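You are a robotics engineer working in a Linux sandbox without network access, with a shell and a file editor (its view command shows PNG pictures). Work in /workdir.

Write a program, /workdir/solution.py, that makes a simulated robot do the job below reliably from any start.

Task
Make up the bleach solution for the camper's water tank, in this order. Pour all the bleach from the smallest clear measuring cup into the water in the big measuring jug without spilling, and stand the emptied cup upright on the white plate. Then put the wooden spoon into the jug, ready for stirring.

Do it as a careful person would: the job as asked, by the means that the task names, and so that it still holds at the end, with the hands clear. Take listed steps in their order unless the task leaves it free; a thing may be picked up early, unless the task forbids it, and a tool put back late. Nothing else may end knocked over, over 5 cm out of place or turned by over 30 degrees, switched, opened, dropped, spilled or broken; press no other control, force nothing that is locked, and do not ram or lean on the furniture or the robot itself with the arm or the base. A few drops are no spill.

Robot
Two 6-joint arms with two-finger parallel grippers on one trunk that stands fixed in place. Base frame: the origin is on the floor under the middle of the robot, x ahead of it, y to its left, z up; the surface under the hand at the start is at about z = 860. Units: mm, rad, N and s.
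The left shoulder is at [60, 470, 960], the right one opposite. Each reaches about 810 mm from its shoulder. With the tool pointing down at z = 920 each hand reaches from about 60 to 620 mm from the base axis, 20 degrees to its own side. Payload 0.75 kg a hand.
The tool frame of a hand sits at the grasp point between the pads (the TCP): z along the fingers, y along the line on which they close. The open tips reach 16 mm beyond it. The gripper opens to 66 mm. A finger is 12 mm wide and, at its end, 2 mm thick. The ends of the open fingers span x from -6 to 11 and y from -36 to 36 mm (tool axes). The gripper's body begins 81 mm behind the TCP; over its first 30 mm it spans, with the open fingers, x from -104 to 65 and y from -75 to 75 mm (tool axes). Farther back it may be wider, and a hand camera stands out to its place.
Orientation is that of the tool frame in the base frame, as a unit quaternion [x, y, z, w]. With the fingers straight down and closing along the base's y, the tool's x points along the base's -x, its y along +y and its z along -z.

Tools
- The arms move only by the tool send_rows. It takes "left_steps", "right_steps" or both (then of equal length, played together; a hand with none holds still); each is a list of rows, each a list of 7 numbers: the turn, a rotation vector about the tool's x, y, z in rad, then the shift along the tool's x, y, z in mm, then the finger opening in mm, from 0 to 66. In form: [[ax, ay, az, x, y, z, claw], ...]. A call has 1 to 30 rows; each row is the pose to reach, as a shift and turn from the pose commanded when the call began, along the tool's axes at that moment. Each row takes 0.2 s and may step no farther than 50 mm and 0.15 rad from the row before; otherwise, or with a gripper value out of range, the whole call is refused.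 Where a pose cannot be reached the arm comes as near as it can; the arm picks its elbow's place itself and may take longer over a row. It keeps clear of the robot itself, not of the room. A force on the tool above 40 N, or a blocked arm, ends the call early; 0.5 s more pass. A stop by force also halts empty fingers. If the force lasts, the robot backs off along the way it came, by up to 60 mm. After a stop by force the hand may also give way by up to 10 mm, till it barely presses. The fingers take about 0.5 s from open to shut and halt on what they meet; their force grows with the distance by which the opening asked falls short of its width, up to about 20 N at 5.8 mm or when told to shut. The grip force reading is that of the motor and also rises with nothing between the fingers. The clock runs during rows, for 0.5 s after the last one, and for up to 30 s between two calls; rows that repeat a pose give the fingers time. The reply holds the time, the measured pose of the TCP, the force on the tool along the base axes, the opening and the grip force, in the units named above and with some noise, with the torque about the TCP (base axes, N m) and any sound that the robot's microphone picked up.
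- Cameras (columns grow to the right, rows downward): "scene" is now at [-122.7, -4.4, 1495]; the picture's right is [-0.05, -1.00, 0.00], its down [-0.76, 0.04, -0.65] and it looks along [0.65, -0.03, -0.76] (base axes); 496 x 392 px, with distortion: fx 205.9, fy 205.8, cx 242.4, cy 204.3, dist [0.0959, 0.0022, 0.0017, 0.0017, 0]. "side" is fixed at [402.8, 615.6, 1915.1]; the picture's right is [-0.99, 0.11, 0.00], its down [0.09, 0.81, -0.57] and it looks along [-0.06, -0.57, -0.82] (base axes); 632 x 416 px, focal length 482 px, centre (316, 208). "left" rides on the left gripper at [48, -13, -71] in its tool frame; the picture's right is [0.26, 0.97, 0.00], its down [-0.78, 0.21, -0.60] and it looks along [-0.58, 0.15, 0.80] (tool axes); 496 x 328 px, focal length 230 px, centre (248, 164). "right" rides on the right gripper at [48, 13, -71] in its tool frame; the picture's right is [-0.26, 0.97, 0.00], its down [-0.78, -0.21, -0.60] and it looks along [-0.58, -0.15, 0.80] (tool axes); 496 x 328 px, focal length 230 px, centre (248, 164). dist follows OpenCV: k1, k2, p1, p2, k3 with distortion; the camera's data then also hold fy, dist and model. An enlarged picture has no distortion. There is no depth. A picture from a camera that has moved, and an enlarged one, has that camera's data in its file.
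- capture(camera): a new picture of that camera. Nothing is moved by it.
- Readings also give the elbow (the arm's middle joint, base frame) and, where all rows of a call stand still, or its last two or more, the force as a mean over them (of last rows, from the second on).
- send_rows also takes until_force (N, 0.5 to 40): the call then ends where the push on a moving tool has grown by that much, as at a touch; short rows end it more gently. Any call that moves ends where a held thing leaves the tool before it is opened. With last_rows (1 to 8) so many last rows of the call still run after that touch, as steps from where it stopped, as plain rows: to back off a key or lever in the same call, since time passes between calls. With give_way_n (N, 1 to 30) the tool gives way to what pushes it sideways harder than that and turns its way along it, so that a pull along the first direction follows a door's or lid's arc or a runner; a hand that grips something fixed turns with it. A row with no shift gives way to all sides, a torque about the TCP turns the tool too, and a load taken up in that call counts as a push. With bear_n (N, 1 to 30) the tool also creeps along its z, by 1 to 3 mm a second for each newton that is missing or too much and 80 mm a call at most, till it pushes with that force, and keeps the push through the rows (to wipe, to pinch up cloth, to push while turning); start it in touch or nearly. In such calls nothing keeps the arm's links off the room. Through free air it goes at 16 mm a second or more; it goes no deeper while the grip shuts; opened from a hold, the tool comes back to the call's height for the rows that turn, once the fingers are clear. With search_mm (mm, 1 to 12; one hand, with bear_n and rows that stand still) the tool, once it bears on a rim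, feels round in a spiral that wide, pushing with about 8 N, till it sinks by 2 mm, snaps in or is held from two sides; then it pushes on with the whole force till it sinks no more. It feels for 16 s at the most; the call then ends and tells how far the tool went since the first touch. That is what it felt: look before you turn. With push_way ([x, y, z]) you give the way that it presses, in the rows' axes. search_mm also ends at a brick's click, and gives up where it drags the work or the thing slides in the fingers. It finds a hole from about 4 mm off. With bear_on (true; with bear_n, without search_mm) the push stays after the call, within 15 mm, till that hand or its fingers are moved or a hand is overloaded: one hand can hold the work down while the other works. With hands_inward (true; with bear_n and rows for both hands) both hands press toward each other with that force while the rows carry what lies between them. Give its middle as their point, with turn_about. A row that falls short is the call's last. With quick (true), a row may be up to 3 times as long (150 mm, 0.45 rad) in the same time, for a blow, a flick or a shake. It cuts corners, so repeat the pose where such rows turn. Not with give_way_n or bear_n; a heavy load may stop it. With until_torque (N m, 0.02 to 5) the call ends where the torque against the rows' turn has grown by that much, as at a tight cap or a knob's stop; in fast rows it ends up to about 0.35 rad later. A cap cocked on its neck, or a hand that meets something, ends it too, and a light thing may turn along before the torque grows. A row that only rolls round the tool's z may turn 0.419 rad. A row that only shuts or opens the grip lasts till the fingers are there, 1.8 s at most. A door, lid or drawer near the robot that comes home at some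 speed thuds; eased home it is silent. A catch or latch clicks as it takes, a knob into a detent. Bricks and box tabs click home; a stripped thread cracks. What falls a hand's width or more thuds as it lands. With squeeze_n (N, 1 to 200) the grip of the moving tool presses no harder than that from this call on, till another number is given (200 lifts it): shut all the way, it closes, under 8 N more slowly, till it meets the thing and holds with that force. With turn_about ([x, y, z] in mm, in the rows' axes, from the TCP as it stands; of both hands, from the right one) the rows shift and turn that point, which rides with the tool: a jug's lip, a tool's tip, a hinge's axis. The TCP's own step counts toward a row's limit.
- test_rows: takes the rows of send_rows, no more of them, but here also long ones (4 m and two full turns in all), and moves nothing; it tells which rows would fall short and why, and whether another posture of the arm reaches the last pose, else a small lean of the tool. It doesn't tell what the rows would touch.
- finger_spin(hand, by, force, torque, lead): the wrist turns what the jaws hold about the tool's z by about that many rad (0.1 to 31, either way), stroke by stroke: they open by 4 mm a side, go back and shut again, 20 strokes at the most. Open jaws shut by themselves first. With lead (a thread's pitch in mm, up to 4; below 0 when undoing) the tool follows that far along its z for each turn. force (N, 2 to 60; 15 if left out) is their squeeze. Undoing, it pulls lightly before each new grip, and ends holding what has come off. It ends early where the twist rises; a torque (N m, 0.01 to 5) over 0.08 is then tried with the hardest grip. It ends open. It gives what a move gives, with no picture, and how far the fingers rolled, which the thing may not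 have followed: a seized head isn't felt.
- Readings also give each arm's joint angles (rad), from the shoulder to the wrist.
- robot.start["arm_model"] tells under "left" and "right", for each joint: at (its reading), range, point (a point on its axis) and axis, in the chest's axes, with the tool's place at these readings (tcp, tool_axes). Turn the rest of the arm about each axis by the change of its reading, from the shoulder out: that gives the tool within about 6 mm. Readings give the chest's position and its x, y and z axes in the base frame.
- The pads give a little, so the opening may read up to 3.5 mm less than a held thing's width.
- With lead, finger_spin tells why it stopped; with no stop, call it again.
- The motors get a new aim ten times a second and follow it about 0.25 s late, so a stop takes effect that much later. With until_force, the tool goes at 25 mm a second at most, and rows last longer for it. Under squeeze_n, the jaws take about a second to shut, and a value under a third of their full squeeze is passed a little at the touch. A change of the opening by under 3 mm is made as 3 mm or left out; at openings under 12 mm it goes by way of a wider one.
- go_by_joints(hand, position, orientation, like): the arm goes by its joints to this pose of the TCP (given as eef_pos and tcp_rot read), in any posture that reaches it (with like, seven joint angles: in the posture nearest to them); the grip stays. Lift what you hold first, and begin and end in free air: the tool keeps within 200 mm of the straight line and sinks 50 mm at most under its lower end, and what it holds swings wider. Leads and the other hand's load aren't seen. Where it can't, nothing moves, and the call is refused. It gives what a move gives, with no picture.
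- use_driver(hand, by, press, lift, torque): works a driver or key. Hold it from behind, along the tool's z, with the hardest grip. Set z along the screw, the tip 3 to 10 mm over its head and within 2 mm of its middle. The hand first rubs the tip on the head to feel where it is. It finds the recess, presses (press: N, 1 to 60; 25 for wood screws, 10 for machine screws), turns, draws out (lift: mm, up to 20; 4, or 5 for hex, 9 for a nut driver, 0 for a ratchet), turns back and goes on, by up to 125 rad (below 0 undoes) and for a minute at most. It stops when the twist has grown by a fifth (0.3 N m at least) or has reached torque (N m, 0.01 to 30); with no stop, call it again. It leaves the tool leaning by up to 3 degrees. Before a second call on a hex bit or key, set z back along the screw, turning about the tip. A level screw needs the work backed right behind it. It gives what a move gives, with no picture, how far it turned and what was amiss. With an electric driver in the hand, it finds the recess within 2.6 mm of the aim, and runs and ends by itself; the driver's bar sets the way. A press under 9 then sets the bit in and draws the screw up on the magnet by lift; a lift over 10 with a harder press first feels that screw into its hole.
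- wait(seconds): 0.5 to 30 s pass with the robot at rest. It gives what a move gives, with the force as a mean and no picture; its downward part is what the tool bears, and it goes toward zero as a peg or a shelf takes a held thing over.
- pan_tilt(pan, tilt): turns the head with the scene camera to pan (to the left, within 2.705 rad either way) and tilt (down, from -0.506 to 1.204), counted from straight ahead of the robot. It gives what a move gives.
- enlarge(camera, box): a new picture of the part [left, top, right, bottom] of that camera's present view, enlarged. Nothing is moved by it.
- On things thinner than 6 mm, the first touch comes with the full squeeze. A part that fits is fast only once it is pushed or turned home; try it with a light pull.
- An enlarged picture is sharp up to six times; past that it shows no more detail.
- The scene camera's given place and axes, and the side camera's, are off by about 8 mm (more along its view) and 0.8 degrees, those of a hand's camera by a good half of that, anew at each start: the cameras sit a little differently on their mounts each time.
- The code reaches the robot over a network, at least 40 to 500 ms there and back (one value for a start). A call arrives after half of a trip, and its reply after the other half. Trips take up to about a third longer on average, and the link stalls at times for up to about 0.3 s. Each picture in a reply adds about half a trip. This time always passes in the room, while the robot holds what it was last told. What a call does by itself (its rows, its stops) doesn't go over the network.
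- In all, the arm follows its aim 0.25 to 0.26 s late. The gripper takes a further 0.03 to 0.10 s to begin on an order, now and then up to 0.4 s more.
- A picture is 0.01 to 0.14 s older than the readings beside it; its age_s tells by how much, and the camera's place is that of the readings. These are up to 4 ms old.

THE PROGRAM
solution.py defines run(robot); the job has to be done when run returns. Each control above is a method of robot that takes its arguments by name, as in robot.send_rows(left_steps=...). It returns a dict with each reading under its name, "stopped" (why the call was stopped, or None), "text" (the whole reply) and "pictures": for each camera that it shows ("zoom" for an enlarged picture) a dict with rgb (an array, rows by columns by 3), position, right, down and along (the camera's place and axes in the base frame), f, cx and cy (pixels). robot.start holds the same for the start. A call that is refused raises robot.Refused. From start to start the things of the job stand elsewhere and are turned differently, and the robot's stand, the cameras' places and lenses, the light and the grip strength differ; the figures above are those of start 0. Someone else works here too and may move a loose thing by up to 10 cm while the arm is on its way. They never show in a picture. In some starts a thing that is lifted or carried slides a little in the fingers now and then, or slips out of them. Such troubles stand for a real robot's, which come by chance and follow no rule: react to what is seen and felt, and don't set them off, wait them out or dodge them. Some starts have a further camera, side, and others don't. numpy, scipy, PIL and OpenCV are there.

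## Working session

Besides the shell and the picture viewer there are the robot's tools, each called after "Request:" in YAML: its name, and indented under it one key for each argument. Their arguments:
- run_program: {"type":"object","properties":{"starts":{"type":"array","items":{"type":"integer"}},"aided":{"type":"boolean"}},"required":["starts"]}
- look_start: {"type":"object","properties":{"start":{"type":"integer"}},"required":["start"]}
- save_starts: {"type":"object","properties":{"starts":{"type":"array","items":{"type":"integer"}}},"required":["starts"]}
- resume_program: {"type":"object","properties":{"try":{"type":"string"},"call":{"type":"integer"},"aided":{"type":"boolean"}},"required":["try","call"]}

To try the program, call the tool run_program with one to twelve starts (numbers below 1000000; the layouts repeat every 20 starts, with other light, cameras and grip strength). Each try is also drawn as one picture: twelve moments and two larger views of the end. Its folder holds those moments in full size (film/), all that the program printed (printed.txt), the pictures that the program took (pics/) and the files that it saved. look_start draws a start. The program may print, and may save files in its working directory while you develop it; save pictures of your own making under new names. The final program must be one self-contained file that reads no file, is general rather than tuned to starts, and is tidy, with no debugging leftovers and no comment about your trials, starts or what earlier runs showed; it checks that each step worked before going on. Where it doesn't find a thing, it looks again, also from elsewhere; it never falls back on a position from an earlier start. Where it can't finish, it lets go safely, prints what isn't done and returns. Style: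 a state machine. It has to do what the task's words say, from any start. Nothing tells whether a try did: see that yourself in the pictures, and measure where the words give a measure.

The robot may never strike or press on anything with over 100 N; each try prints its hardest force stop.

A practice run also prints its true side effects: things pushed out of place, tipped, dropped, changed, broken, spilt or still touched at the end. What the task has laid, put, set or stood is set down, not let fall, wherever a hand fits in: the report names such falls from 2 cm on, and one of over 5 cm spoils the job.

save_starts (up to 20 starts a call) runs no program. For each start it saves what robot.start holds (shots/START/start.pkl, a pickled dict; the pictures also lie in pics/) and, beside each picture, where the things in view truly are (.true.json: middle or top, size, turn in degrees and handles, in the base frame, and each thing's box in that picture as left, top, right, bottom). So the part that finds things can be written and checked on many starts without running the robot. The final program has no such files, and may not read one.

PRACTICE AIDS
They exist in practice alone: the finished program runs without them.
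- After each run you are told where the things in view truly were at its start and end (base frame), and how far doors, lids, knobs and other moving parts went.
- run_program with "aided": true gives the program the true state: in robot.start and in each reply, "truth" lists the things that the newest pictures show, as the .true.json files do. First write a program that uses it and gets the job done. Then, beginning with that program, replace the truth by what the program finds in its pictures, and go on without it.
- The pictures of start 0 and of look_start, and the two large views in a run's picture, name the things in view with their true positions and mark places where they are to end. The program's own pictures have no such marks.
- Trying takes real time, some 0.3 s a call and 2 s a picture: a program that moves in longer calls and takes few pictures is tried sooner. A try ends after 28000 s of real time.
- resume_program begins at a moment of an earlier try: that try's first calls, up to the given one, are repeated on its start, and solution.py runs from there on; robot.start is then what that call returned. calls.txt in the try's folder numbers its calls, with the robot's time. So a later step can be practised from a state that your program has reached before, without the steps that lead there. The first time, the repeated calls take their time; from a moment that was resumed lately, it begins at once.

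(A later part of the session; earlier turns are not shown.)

View /workdir/pics/m_scene_0.png

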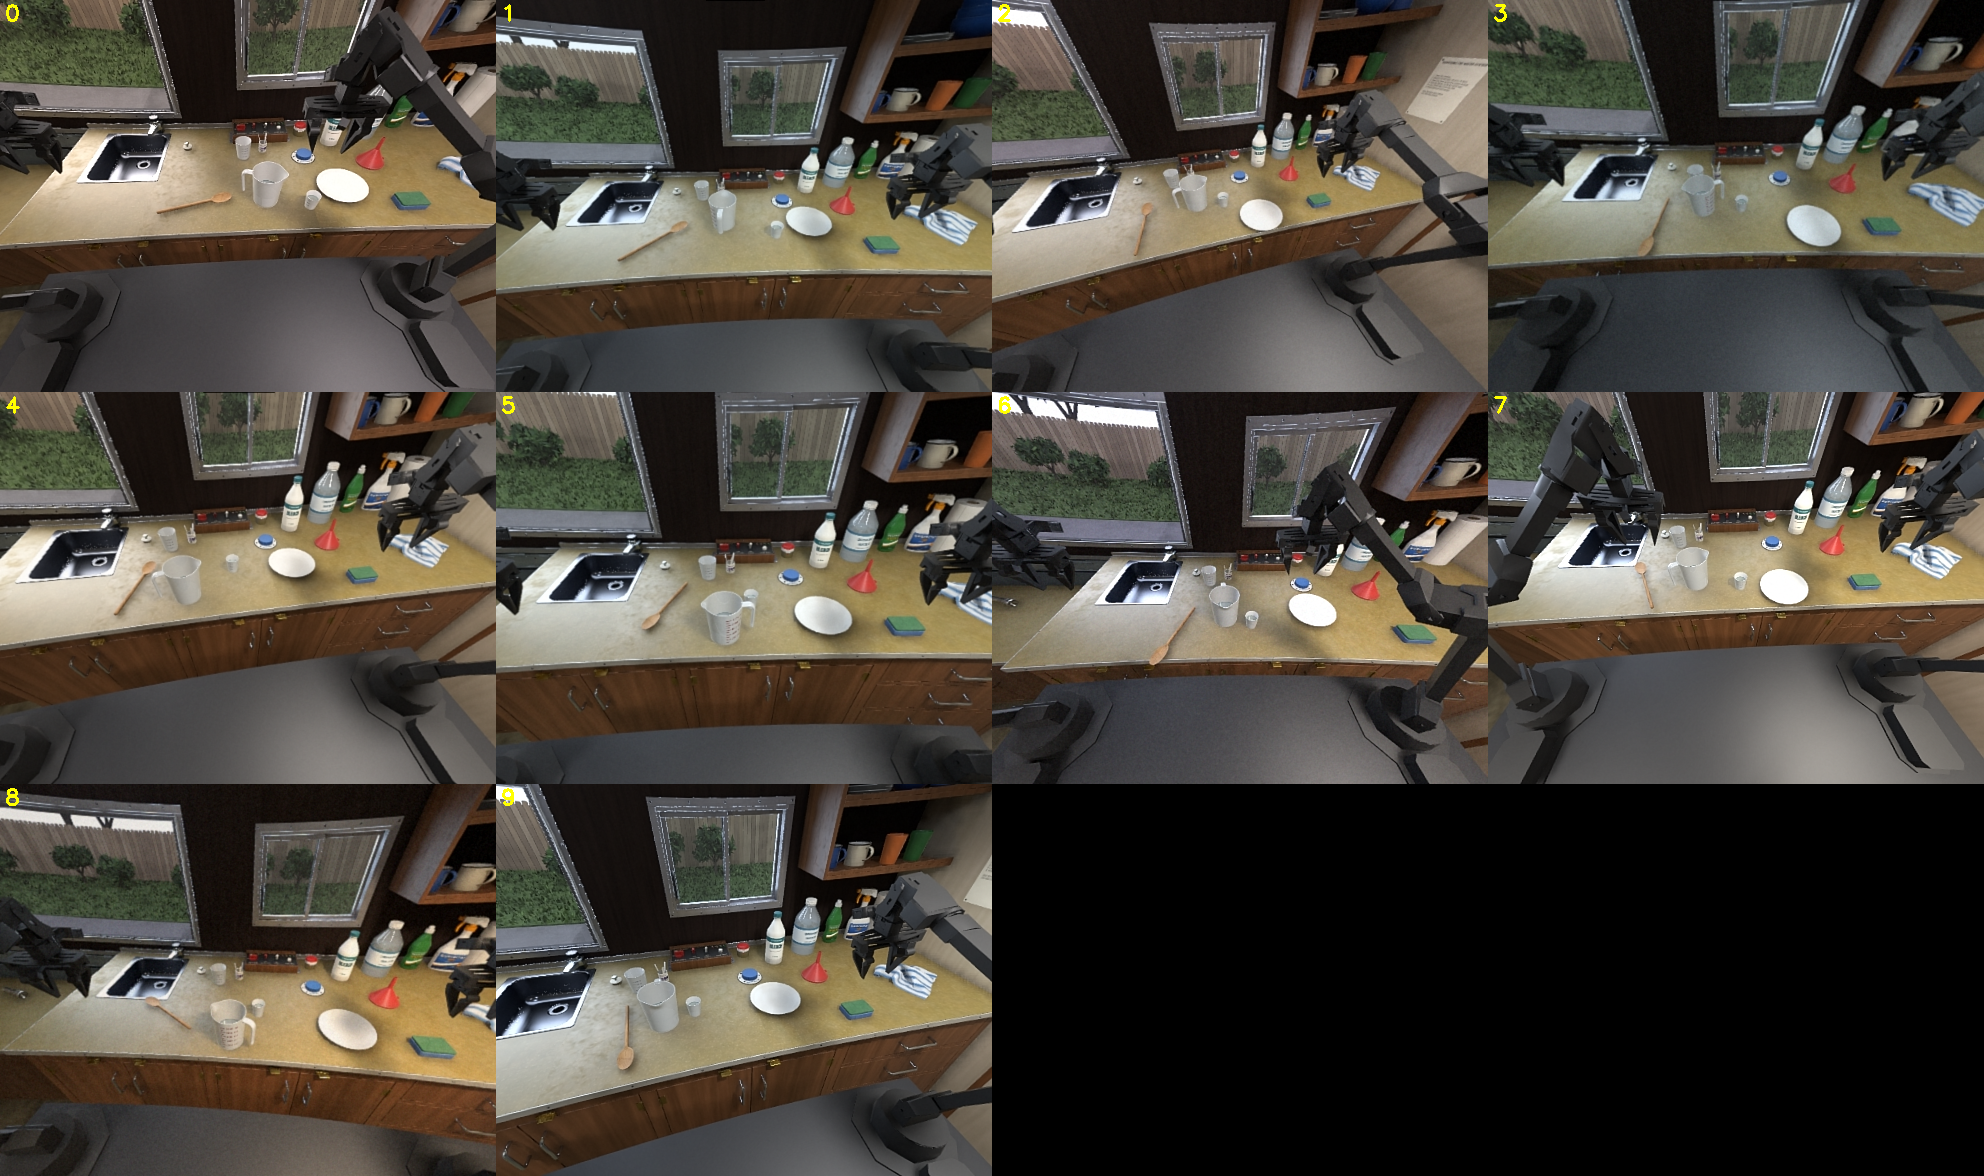

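View /workdir/pics/m_scene_10.png

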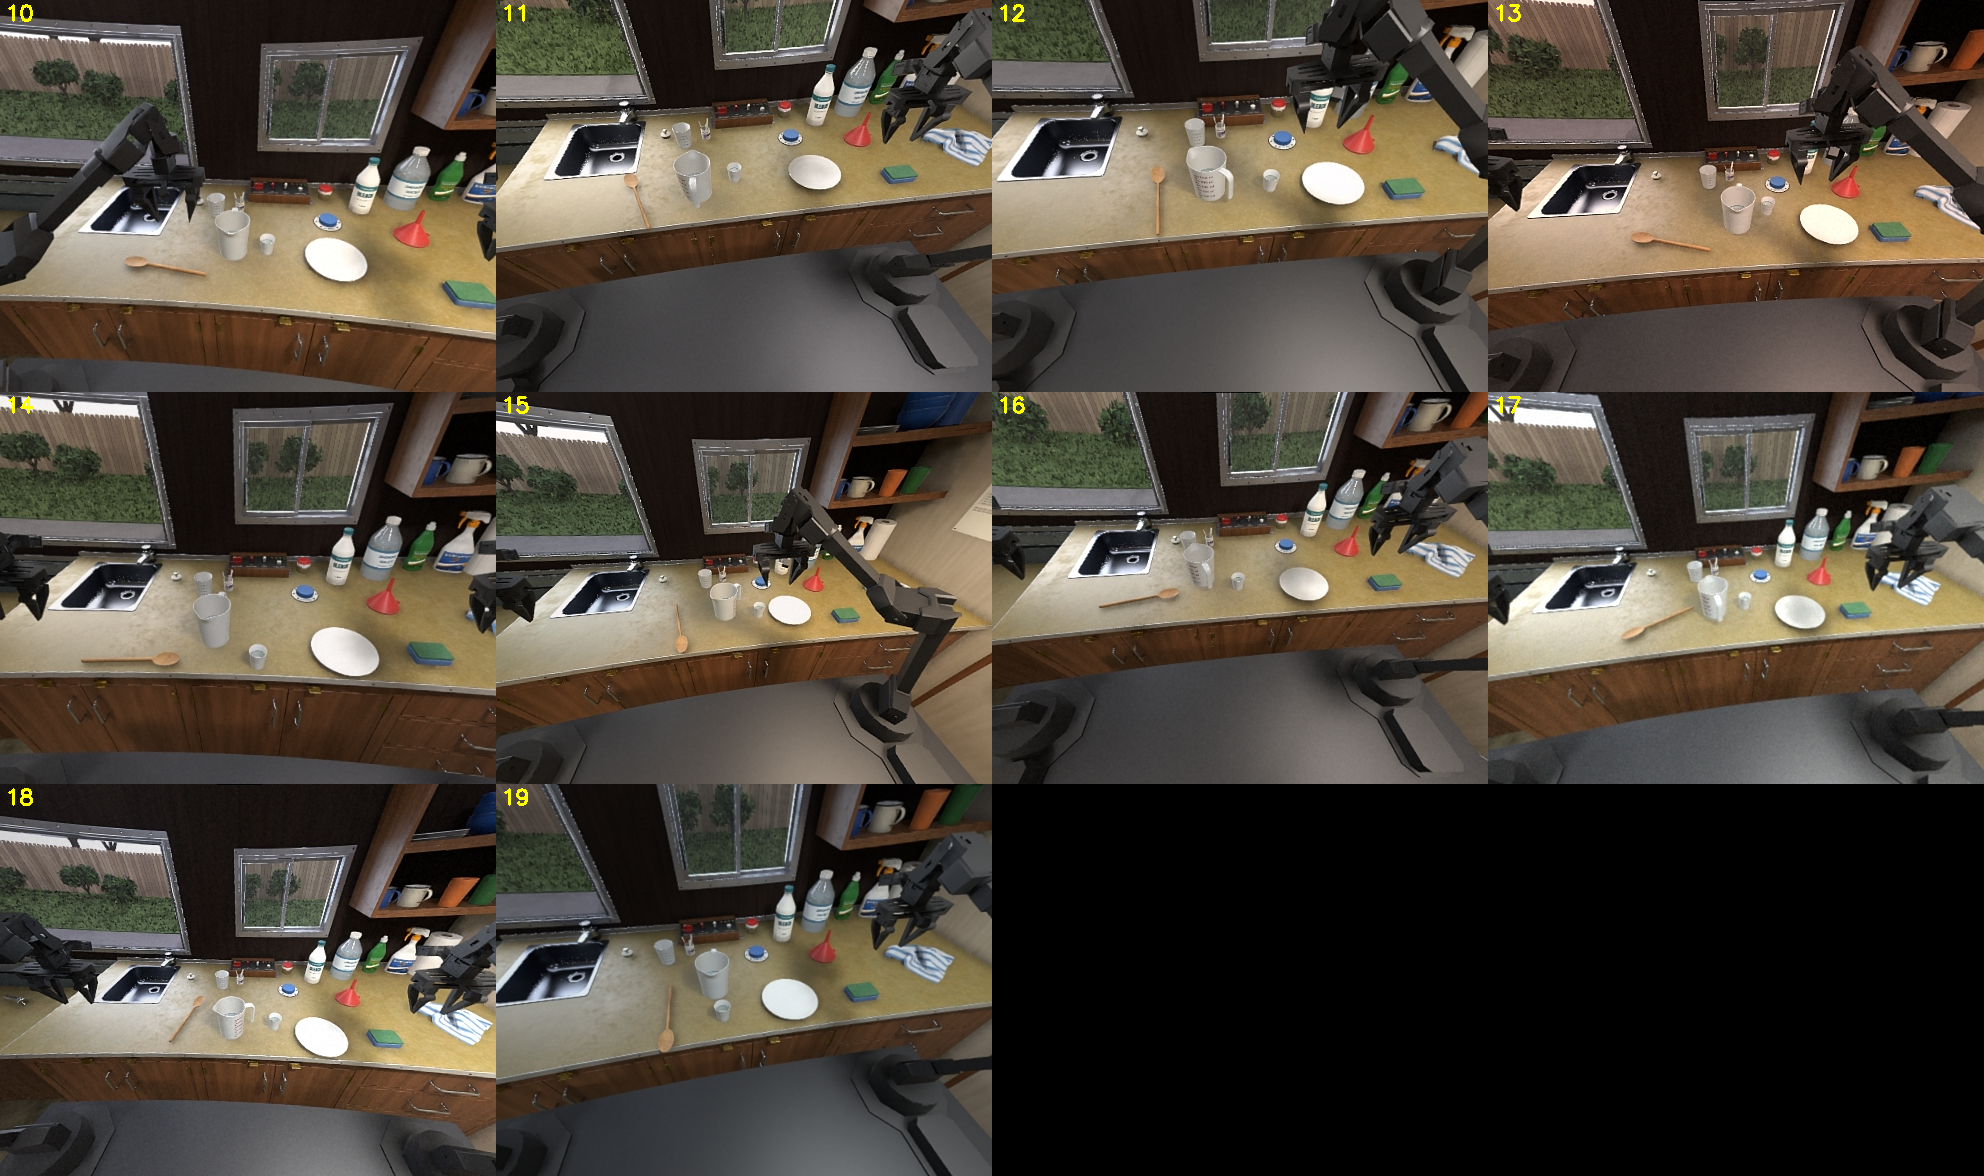

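View /workdir/pics/m_side_0.png

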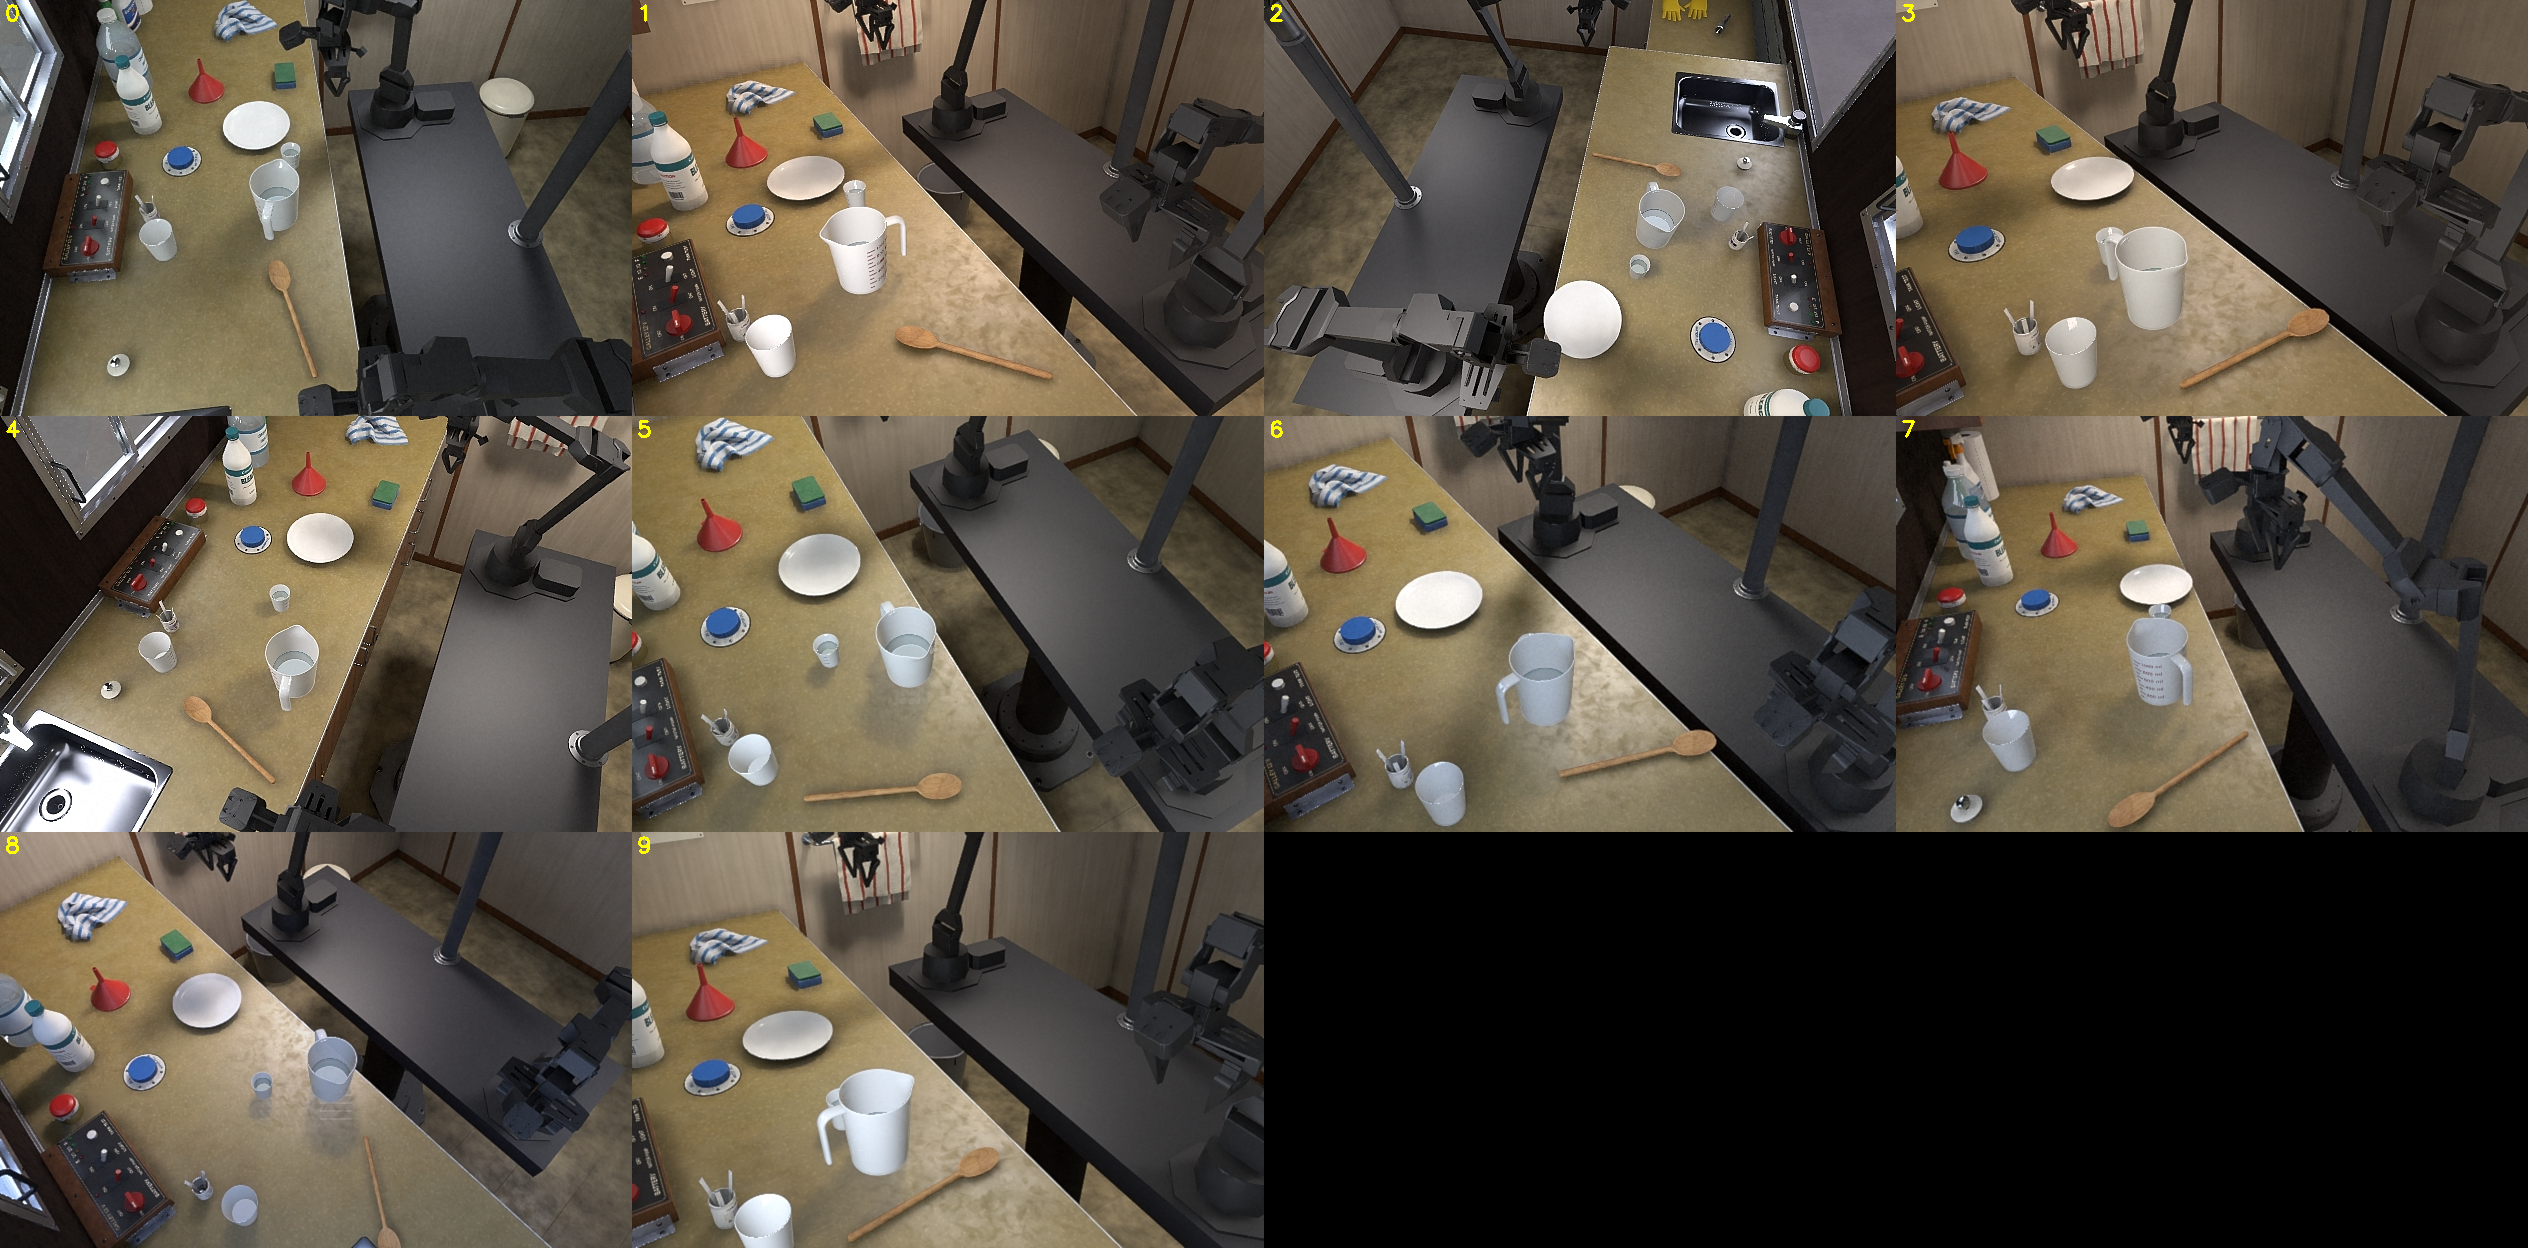

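```bash
cd /workdir; cat > solution.py <<'E'
import numpy as np, pickle, time
from scipy.spatial.transform import Rotation as Rot
def run(robot):
    log=[]
    def rec(n,r):
        log.append((n,r)); print('==',n,list(r.keys()), list(r.get('pictures',{})), r.get('stopped')); print(r['text'])
    rec('start',robot.start)
    for t in robot.start['truth'] if isinstance(robot.start['truth'],list) else []: print(t)
    rec('enl',robot.enlarge(camera='scene',box=[240,150,323,216]))
    rec('enl',robot.enlarge(camera='scene',box=[290,160,373,226]))
    rec('enl',robot.enlarge(camera='scene',box=[150,170,243,236]))
    rec('enl',robot.enlarge(camera='scene',box=[290,10,440,160]))
    rec('enl',robot.enlarge(camera='side',box=[260,0,400,110]))
    rec('enl',robot.enlarge(camera='right',box=[190,60,410,200]))
    rec('rows',robot.send_rows(right_steps=[[0,0,0,0,0,10*k,66] for k in range(1,6)]))
    rec('wait',robot.wait(seconds=1))
    rec('test',robot.test_rows(right_steps=[[0,0,0,0,0,100,66],[0,0,0,-700,0,100,66]]))
    rec('pt',robot.pan_tilt(pan=-0.3,tilt=0.6))
    # side-on view of gripper
    def R(az,th):
        z=np.array([np.cos(az)*np.cos(th),np.sin(az)*np.cos(th),-np.sin(th)]); y=np.array([-np.sin(az),np.cos(az),0]); return np.c_[np.cross(y,z),y,z]
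    r=robot.go_by_joints(hand='right',position=[400,-100,1150],orientation=list(Rot.from_matrix(R(1.2,0.3)).as_quat())); rec('gbj',r)
    rec('cap',robot.capture(camera='scene'))
    rec('enl',robot.enlarge(camera='scene',box=[150,80,400,280]))
    rec('enl',robot.enlarge(camera='side',box=[200,50,450,280]))
    rec('cap',robot.capture(camera='right'))
    pickle.dump(log,open('log.pkl','wb'))
E
```

```text
(no output)
```

Request:
run_program:
  starts: [0]
  aided: true

```text
start 0: the program ran to its end; ended at 9 s after 15 calls; force stops 0; side effects: none; picture: runs/002_start0/film.png
truly, at the start (base frame, mm): small measuring cup middle [387.0, -285.0, 891.0], turned -151.0 degrees; measuring jug middle [438.0, -99.0, 932.0], turned 75.0 degrees; side plate middle [480.0, -435.0, 870.0], turned -90.0 degrees; wooden spoon middle [415.0, 174.0, 868.0], turned -76.0 degrees; outer sink cupboard door turn button middle [297.0, 551.0, 777.0], turned to 0.0 degrees (shut 0.0, open 90.0); inner sink cupboard door turn button middle [297.0, 379.0, 777.0], turned to 0.0 degrees (shut 0.0, open 90.0); pump cupboard door turn button middle [296.0, -134.0, 777.0], turned to 0.0 degrees (shut 0.0, open 90.0); tank cupboard door turn button middle [296.0, -306.0, 777.0], turned to 0.0 degrees (shut 0.0, open 90.0)
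truly, at the end (base frame, mm): small measuring cup middle [387.0, -285.0, 891.0], turned -151.0 degrees; measuring jug middle [438.0, -99.0, 932.0], turned 75.0 degrees; side plate middle [480.0, -435.0, 870.0], turned -90.0 degrees; wooden spoon middle [415.0, 174.0, 868.0], turned -76.0 degrees; pump cupboard door turn button middle [296.0, -134.0, 777.0], turned to 0.0 degrees (shut 0.0, open 90.0); outer sink cupboard door turn button middle [297.0, 551.0, 777.0], turned to 0.0 degrees (shut 0.0, open 90.0); inner sink cupboard door turn button middle [297.0, 379.0, 777.0], turned to 0.0 degrees (shut 0.0, open 90.0); sample cup middle [725.0, -35.0, 904.0], turned -82.0 degrees; chlorine test strip middle [752.0, -140.0, 905.0], turned -70.0 degrees; tank cupboard door turn button middle [296.0, -306.0, 777.0], turned to 0.0 degrees (shut 0.0, open 90.0); chlorine test strip middle [776.0, -145.0, 905.0], turned 50.0 degrees; test strip pot middle [765.0, -135.0, 885.0], turned -105.0 degrees
truly, parts that move: outer sink cupboard door turn button turns from 0 (shut) to 90 (open) degrees: 0 at the start, 0 to 0 on the way, 0 at the end; inner sink cupboard door turn button turns from 0 (shut) to 90 (open) degrees: 0 at the start, 0 to 0 on the way, 0 at the end; pump cupboard door turn button turns from 0 (shut) to 90 (open) degrees: 0 at the start, 0 to 0 on the way, 0 at the end; tank cupboard door turn button turns from 0 (shut) to 90 (open) degrees: 0 at the start, 0 to 0 on the way, 0 at the end
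orque', 'right_finger_gap', 'right_grip_force', 'right_joint angles', 'right_elbow', 'chest position', 'chest axes', 'head pan, tilt', 'truth', 'pictures'] [] None
time_s: 5.8
left_eef_pos: [300.4, 469.6, 1158.3]
left_tcp_rot: [0.0, 1.0, 0.0, -0.003]
left_wrist_force: [-0.5, 0.4, -1.5]
left_torque: [0.0, -0.18, -0.01]
left_finger_gap: 65.9
left_grip_force: 0.1
left_joint angles: [0.002, -0.337, 0.0, 1.583, 0.0, 1.901, 0.002]
left_elbow: [16.9, 470.1, 1263.0]
right_eef_pos: [284.0, -212.7, 1157.6]
right_tcp_rot: [-0.001, 1.0, -0.01, -0.009]
right_wrist_force: [9.5, 11.9, 9.5]
right_torque: [-0.19, 0.28, 0.01]
right_finger_gap: 65.9
right_grip_force: 0.1
right_joint angles: [0.855, 0.01, 0.0, 1.227, 0.0, 1.932, 0.852]
right_elbow: [101.0, -421.9, 1259.0]
chest position: [0.1, -0.0, 959.8]
chest axes: [[1.0, 0.0, 0.0], [0.0, 1.0, 0.0], [0.0, 0.0, 1.0]]
head pan, tilt: [-0.298, 0.602]
== gbj ['stopped', 'text', 'time_s', 'left_eef_pos', 'left_tcp_rot', 'left_wrist_force', 'left_torque', 'left_finger_gap', 'left_grip_force', 'left_joint angles', 'left_elbow', 'right_eef_pos', 'right_tcp_rot', 'right_wrist_force', 'right_torque', 'right_finger_gap', 'right_grip_force', 'right_joint angles', 'right_elbow', 'chest position', 'chest axes', 'head pan, tilt', 'truth', 'pictures'] [] None
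time_s: 8.2
left_eef_pos: [300.3, 469.6, 1158.3]
left_tcp_rot: [0.0, 1.0, 0.0, -0.003]
left_wrist_force: [-1.3, 1.3, -0.9]
left_torque: [0.05, -0.2, 0.02]
left_finger_gap: 65.9
left_grip_force: 0.1
left_joint angles: [0.002, -0.337, 0.0, 1.583, 0.0, 1.901, 0.002]
left_elbow: [16.9, 470.1, 1263.0]
right_eef_pos: [403.1, -95.5, 1131.4]
right_tcp_rot: [-0.457, 0.673, 0.337, 0.473]
right_wrist_force: [13.4, 9.3, 2.3]
right_torque: [-0.03, 0.02, 0.32]
right_finger_gap: 65.9
right_grip_force: 0.2
right_joint angles: [0.618, -0.04, 0.0, 1.831, 1.302, 0.583, -1.449]
right_elbow: [99.1, -442.0, 1262.0]
chest position: [0.1, -0.0, 959.8]
chest axes: [[1.0, 0.0, 0.0], [0.0, 1.0, 0.0], [0.0, 0.0, 1.0]]
head pan, tilt: [-0.298, 0.602]
== cap ['stopped', 'text', 'taken', 'truth', 'pictures'] ['scene'] None
taken
== enl ['stopped', 'text', '1.99 times; it has an f, cx and cy of its own', 'truth', 'pictures'] ['zoom'] None
1.99 times; it has an f, cx and cy of its own
== enl ['stopped', 'text', '1.81 times; it has an f, cx and cy of its own', 'truth', 'pictures'] ['zoom'] None
1.81 times; it has an f, cx and cy of its own
== cap ['stopped', 'text', 'taken', 'truth', 'pictures'] ['right'] None
taken
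```

```bash
cd /workdir; ls -R runs/002_start0 | head -60; cat runs/002_start0/calls.txt; grep -v -E "^(left_|chest|head|\{)" runs/002_start0/printed.txt | cut -c1-260 | sed -n 12,75p
```

```text
runs/002_start0:
calls.txt
film
film.png
log.pkl
pics
printed.txt
solution.py

runs/002_start0/film:
00_0s.png
01_0s.png
02_6s.png
03_6s.png
04_6s.png
05_6s.png
06_8s.png
07_8s.png
08_8s.png
09_8s.png
10_9s.png
11_9s.png

runs/002_start0/pics:
000_left.json
000_left.png
000_right.json
000_right.png
000_scene.json
000_scene.png
000_side.json
000_side.png
001_zoom.json
001_zoom.png
002_zoom.json
002_zoom.png
003_zoom.json
003_zoom.png
004_zoom.json
004_zoom.png
005_zoom.json
005_zoom.png
006_zoom.json
006_zoom.png
013_scene.json
013_scene.png
014_zoom.json
014_zoom.png
015_zoom.json
015_zoom.png
016_right.json
016_right.png
1 0.1 s enlarge
2 0.3 s enlarge
3 0.5 s enlarge
4 0.8 s enlarge
5 1.0 s enlarge
6 1.1 s enlarge
7 2.8 s send_rows
8 4.4 s wait
9 4.5 s test_rows
10 5.8 s pan_tilt
11 8.2 s go_by_joints
12 8.3 s capture
13 8.5 s enlarge
14 8.6 s enlarge
15 8.8 s capture
5.90 times; it has an f, cx and cy of its own
== enl ['stopped', 'text', '5.92 times; it has an f, cx and cy of its own', 'truth', 'pictures'] ['zoom'] None
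5.92 times; it has an f, cx and cy of its own
== enl ['stopped', 'text', '5.42 times; it has an f, cx and cy of its own', 'truth', 'pictures'] ['zoom'] None
5.42 times; it has an f, cx and cy of its own
== enl ['stopped', 'text', '2.78 times; it has an f, cx and cy of its own', 'truth', 'pictures'] ['zoom'] None
2.78 times; it has an f, cx and cy of its own
== enl ['stopped', 'text', '3.78 times; it has an f, cx and cy of its own', 'truth', 'pictures'] ['zoom'] None
3.78 times; it has an f, cx and cy of its own
== enl ['stopped', 'text', '2.25 times; it has an f, cx and cy of its own', 'truth', 'pictures'] ['zoom'] None
2.25 times; it has an f, cx and cy of its own
== rows ['stopped', 'text', 'time_s', 'left_eef_pos', 'left_tcp_rot', 'left_wrist_force', 'left_torque', 'left_finger_gap', 'left_grip_force', 'left_joint angles', 'left_elbow', 'right_eef_pos', 'right_tcp_rot', 'right_wrist_force', 'right_torque', 'right_fing
time_s: 2.8
right_eef_pos: [283.9, -212.2, 1158.5]
right_tcp_rot: [-0.001, 1.0, -0.01, -0.009]
right_wrist_force: [10.7, 13.3, 11.6]
right_torque: [-0.19, 0.28, 0.04]
right_finger_gap: 65.9
right_grip_force: 0.1
right_joint angles: [0.855, 0.014, 0.0, 1.22, 0.0, 1.934, 0.852]
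right_elbow: [101.8, -422.0, 1259.1]
right joints allow a turn about the tool's z of: [2.094, -3.84]
== wait ['stopped', 'text', 'time_s', 'left_eef_pos', 'left_tcp_rot', 'left_wrist_force', 'left_mean force', 'left_torque', 'left_finger_gap', 'left_grip_force', 'left_joint angles', 'left_elbow', 'right_eef_pos', 'right_tcp_rot', 'right_wrist_force', 'right_m
time_s: 4.4
right_eef_pos: [284.0, -212.5, 1157.6]
right_tcp_rot: [-0.001, 1.0, -0.01, -0.009]
right_wrist_force: [9.0, 12.0, 10.1]
right_mean force: [10.54, 12.6, 11.02]
right_torque: [-0.18, 0.32, 0.05]
right_finger_gap: 65.9
right_grip_force: 0.0
right_joint angles: [0.855, 0.012, 0.0, 1.225, 0.0, 1.932, 0.852]
right_elbow: [101.0, -421.9, 1259.0]
== test ['stopped', 'text', 'right hand would fall short', 'truth', 'pictures'] [] None
right hand would fall short: row 2 (row 2: the arm is stretched; short by 465.0 mm and 0.0 rad; no clear posture reaches the last pose from here)
== pt ['stopped', 'text', 'time_s', 'left_eef_pos', 'left_tcp_rot', 'left_wrist_force', 'left_torque', 'left_finger_gap', 'left_grip_force', 'left_joint angles', 'left_elbow', 'right_eef_pos', 'right_tcp_rot', 'right_wrist_force', 'right_torque', 'right_finger
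time_s: 5.8
right_eef_pos: [284.0, -212.7, 1157.6]
right_tcp_rot: [-0.001, 1.0, -0.01, -0.009]
right_wrist_force: [9.5, 11.9, 9.5]
right_torque: [-0.19, 0.28, 0.01]
right_finger_gap: 65.9
right_grip_force: 0.1
right_joint angles: [0.855, 0.01, 0.0, 1.227, 0.0, 1.932, 0.852]
right_elbow: [101.0, -421.9, 1259.0]
== gbj ['stopped', 'text', 'time_s', 'left_eef_pos', 'left_tcp_rot', 'left_wrist_force', 'left_torque', 'left_finger_gap', 'left_grip_force', 'left_joint angles', 'left_elbow', 'right_eef_pos', 'right_tcp_rot', 'right_wrist_force', 'right_torque', 'right_finge
time_s: 8.2
right_eef_pos: [403.1, -95.5, 1131.4]
right_tcp_rot: [-0.457, 0.673, 0.337, 0.473]
right_wrist_force: [13.4, 9.3, 2.3]
right_torque: [-0.03, 0.02, 0.32]
right_finger_gap: 65.9
right_grip_force: 0.2
right_joint angles: [0.618, -0.04, 0.0, 1.831, 1.302, 0.583, -1.449]
right_elbow: [99.1, -442.0, 1262.0]
== cap ['stopped', 'text', 'taken', 'truth', 'pictures'] ['scene'] None
taken
== enl ['stopped', 'text', '1.99 times; it has an f, cx and cy of its own', 'truth', 'pictures'] ['zoom'] None
1.99 times; it has an f, cx and cy of its own
== enl ['stopped', 'text', '1.81 times; it has an f, cx and cy of its own', 'truth', 'pictures'] ['zoom'] None
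1.81 times; it has an f, cx and cy of its own
== cap ['stopped', 'text', 'taken', 'truth', 'pictures'] ['right'] None
taken
```

```bash
cd /workdir; cat > mont.py <<'E'
import sys, cv2, numpy as np
def mont(ims,cols,out,labels=None):
    h=max(i.shape[0] for i in ims); w=max(i.shape[1] for i in ims)
    rows=-(-len(ims)//cols)
    M=np.zeros((rows*h,cols*w,3),np.uint8)
    for k,i in enumerate(ims):
        if i.ndim==2: i=np.dstack([i]*3)
        r,c=divmod(k,cols); M[r*h:r*h+i.shape[0],c*w:c*w+i.shape[1]]=i
        if labels: cv2.putText(M,str(labels[k]),(c*w+4,r*h+16),0,0.55,(0,255,255),1)
    cv2.imwrite(out,M)
if __name__=='__main__':
    fs=sys.argv[3:]
    mont([cv2.imread(f) for f in fs],int(sys.argv[2]),sys.argv[1],[f.split('/')[-1][:-4] for f in fs])
E
python3 mont.py pics/a.png 3 runs/002_start0/pics/*zoom.png runs/002_start0/pics/016_right.png; cat runs/002_start0/pics/001_zoom.json
```

```text
{"position": [-122.7, -4.5, 1495.0], "right": [-0.0524, -0.9986, 0.0], "down": [-0.7577, 0.0397, -0.6514], "along": [0.6505, -0.0341, -0.7587], "f": 1215.2, "cx": 21.0, "cy": 318.7, "age_s": 0.022}
```

View /workdir/pics/a.png

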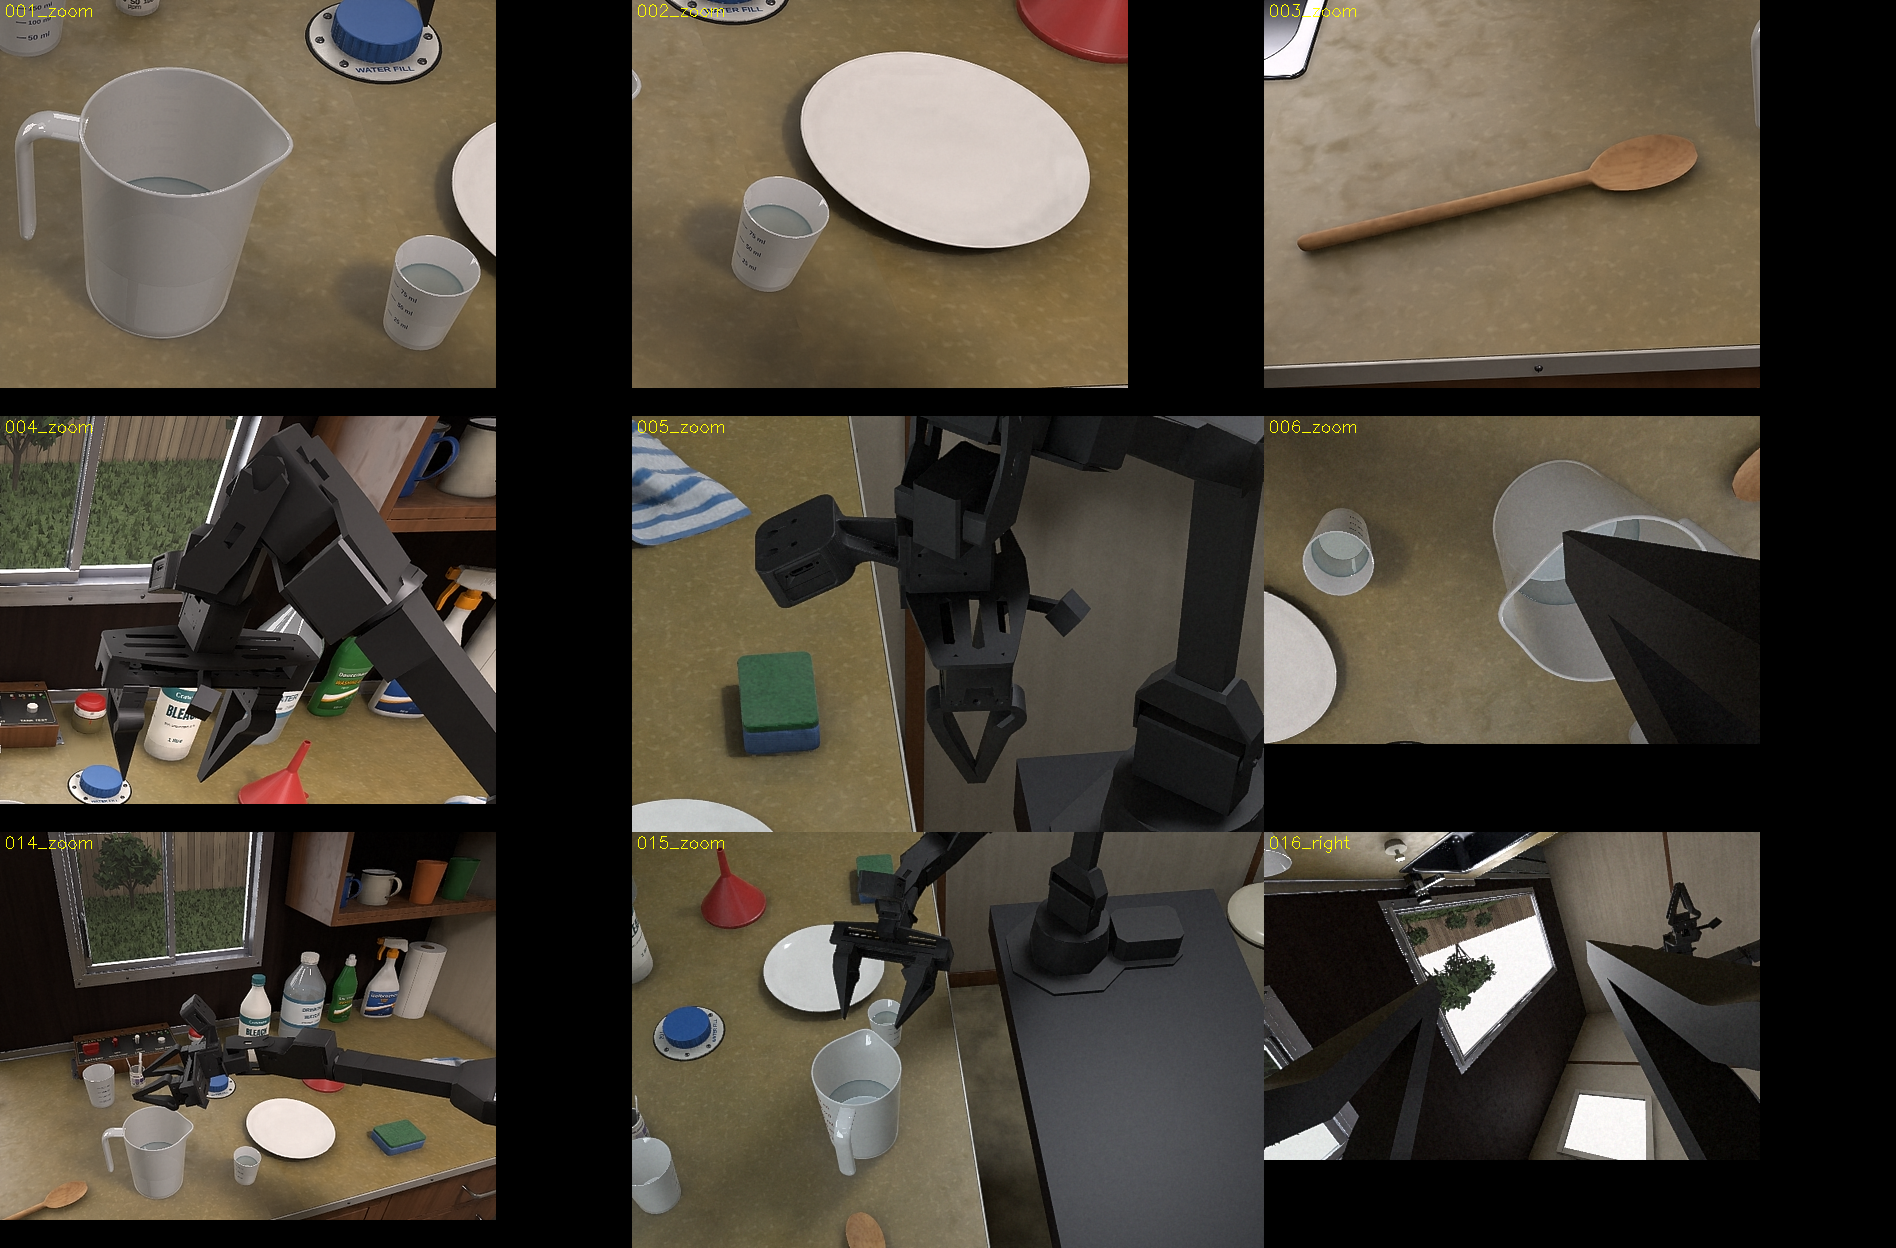

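```bash
cd /workdir; cat > kin.py <<'E'
import numpy as np
from scipy.spatial.transform import Rotation as Rot
L1=np.hypot(60,300.);L2=300.;L3=200.;OFF=np.arctan2(60,300.)
SH=np.array([60,-470,960.]);S=np.diag([1,-1,1.])
def rz(a):
    c,s=np.cos(a),np.sin(a);return np.array([[c,-s,0],[s,c,0],[0,0,1.]])
def ry(a):
    c,s=np.cos(a),np.sin(a);return np.array([[c,0,s],[0,1,0],[-s,0,c]])
def fk(q,hand='right'):
    A=rz(q[0]);e=SH+A@ry(q[1]+OFF)[:,2]*L1
    F=A@ry(q[1]+q[2]);w=e+F[:,2]*L2
    R=F@rz(q[3])@ry(q[4])@rz(q[5]);p=w+R[:,2]*L3
    return (S@p,S@R@S) if hand=='left' else (p,R)
def ik(p,R,hand='right',sg=1):
    p=np.array(p,float)
    if hand=='left':p,R=S@p,S@R@S
    w=p-L3*R[:,2]-SH;q1=np.arctan2(w[1],w[0]);d=np.linalg.norm(w);a=np.arctan2(np.hypot(w[0],w[1]),w[2])
    if d>L1+L2-5:return None
    up=a-np.arccos((L1**2+d*d-L2**2)/(2*L1*d));fo=a+np.arccos((L2**2+d*d-L1**2)/(2*L2*d))
    M=(rz(q1)@ry(fo)).T@R
    return np.array([q1,up-OFF,fo-up+OFF,np.arctan2(sg*M[1,2],sg*M[0,2]),sg*np.arccos(np.clip(M[2,2],-1,1)),np.arctan2(sg*M[2,1],-sg*M[2,0])])
def aim(az,th,roll=0):
    return rz(az)@ry(np.pi/2+th)@rz(roll)
def q6(r,hand): return np.delete(np.array(r[hand+'_joint angles']),2)
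def pose(r,hand): return np.array(r[hand+'_eef_pos']),Rot.from_quat(r[hand+'_tcp_rot']).as_matrix()
E
cat kin.py > solution.py; cat >> solution.py <<'E'
import pickle
def run(robot):
    log=[('start',robot.start)]
    rng=np.random.default_rng(1)
    T={t['name']:t for t in robot.start['truth']}
    print(robot.start['truth'])
    jug=np.array(T['measuring jug']['centre']);cup=np.array(T['small measuring cup']['centre']);pl=np.array(T['side plate']['centre'])
    tgt=(jug+cup+pl)/3
    n=0
    while n<16:
        az=rng.uniform(-0.6,1.7);th=rng.uniform(0.7,1.5);roll=rng.uniform(-1.5,1.5) if n%2 else rng.uniform(-.3,.3)
        R=aim(az,th,roll)
        p=tgt-(R@np.array([0.05,0,1]))*rng.uniform(230,380)
        if p[2]<1110 or p[0]>520 or p[0]<200: continue
        q=ik(p,R)
        if q is None or abs(q[4])<0.35 or q[4]>2.1 or abs(q[3])>2.5 or abs(q[5])>2.8 or q[1]<-1.2 or q[2]>2.9: continue
        try: r=robot.go_by_joints(hand='right',position=list(p),orientation=list(Rot.from_matrix(R).as_quat()),like=list(np.insert(q,2,0)))
        except robot.Refused as e: print('refused',e);continue
        n+=1
        r2=robot.wait(seconds=1.0)
        c=robot.capture(camera='right')
        log.append((p,R,q,r,r2,c))
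        print(n,r['time_s'],r['stopped'],np.round(q,2),np.round(np.degrees(q6(r,'right')-q),1),np.round(np.degrees(q6(r2,'right')-q),1),np.round(pose(r2,'right')[0]-p,1),np.round(fk(q6(r2,'right'))[0]-pose(r2,'right')[0],1),r2['right_mean force'])
    pickle.dump(log,open('log.pkl','wb'))
E
```

```text
(no output)
```

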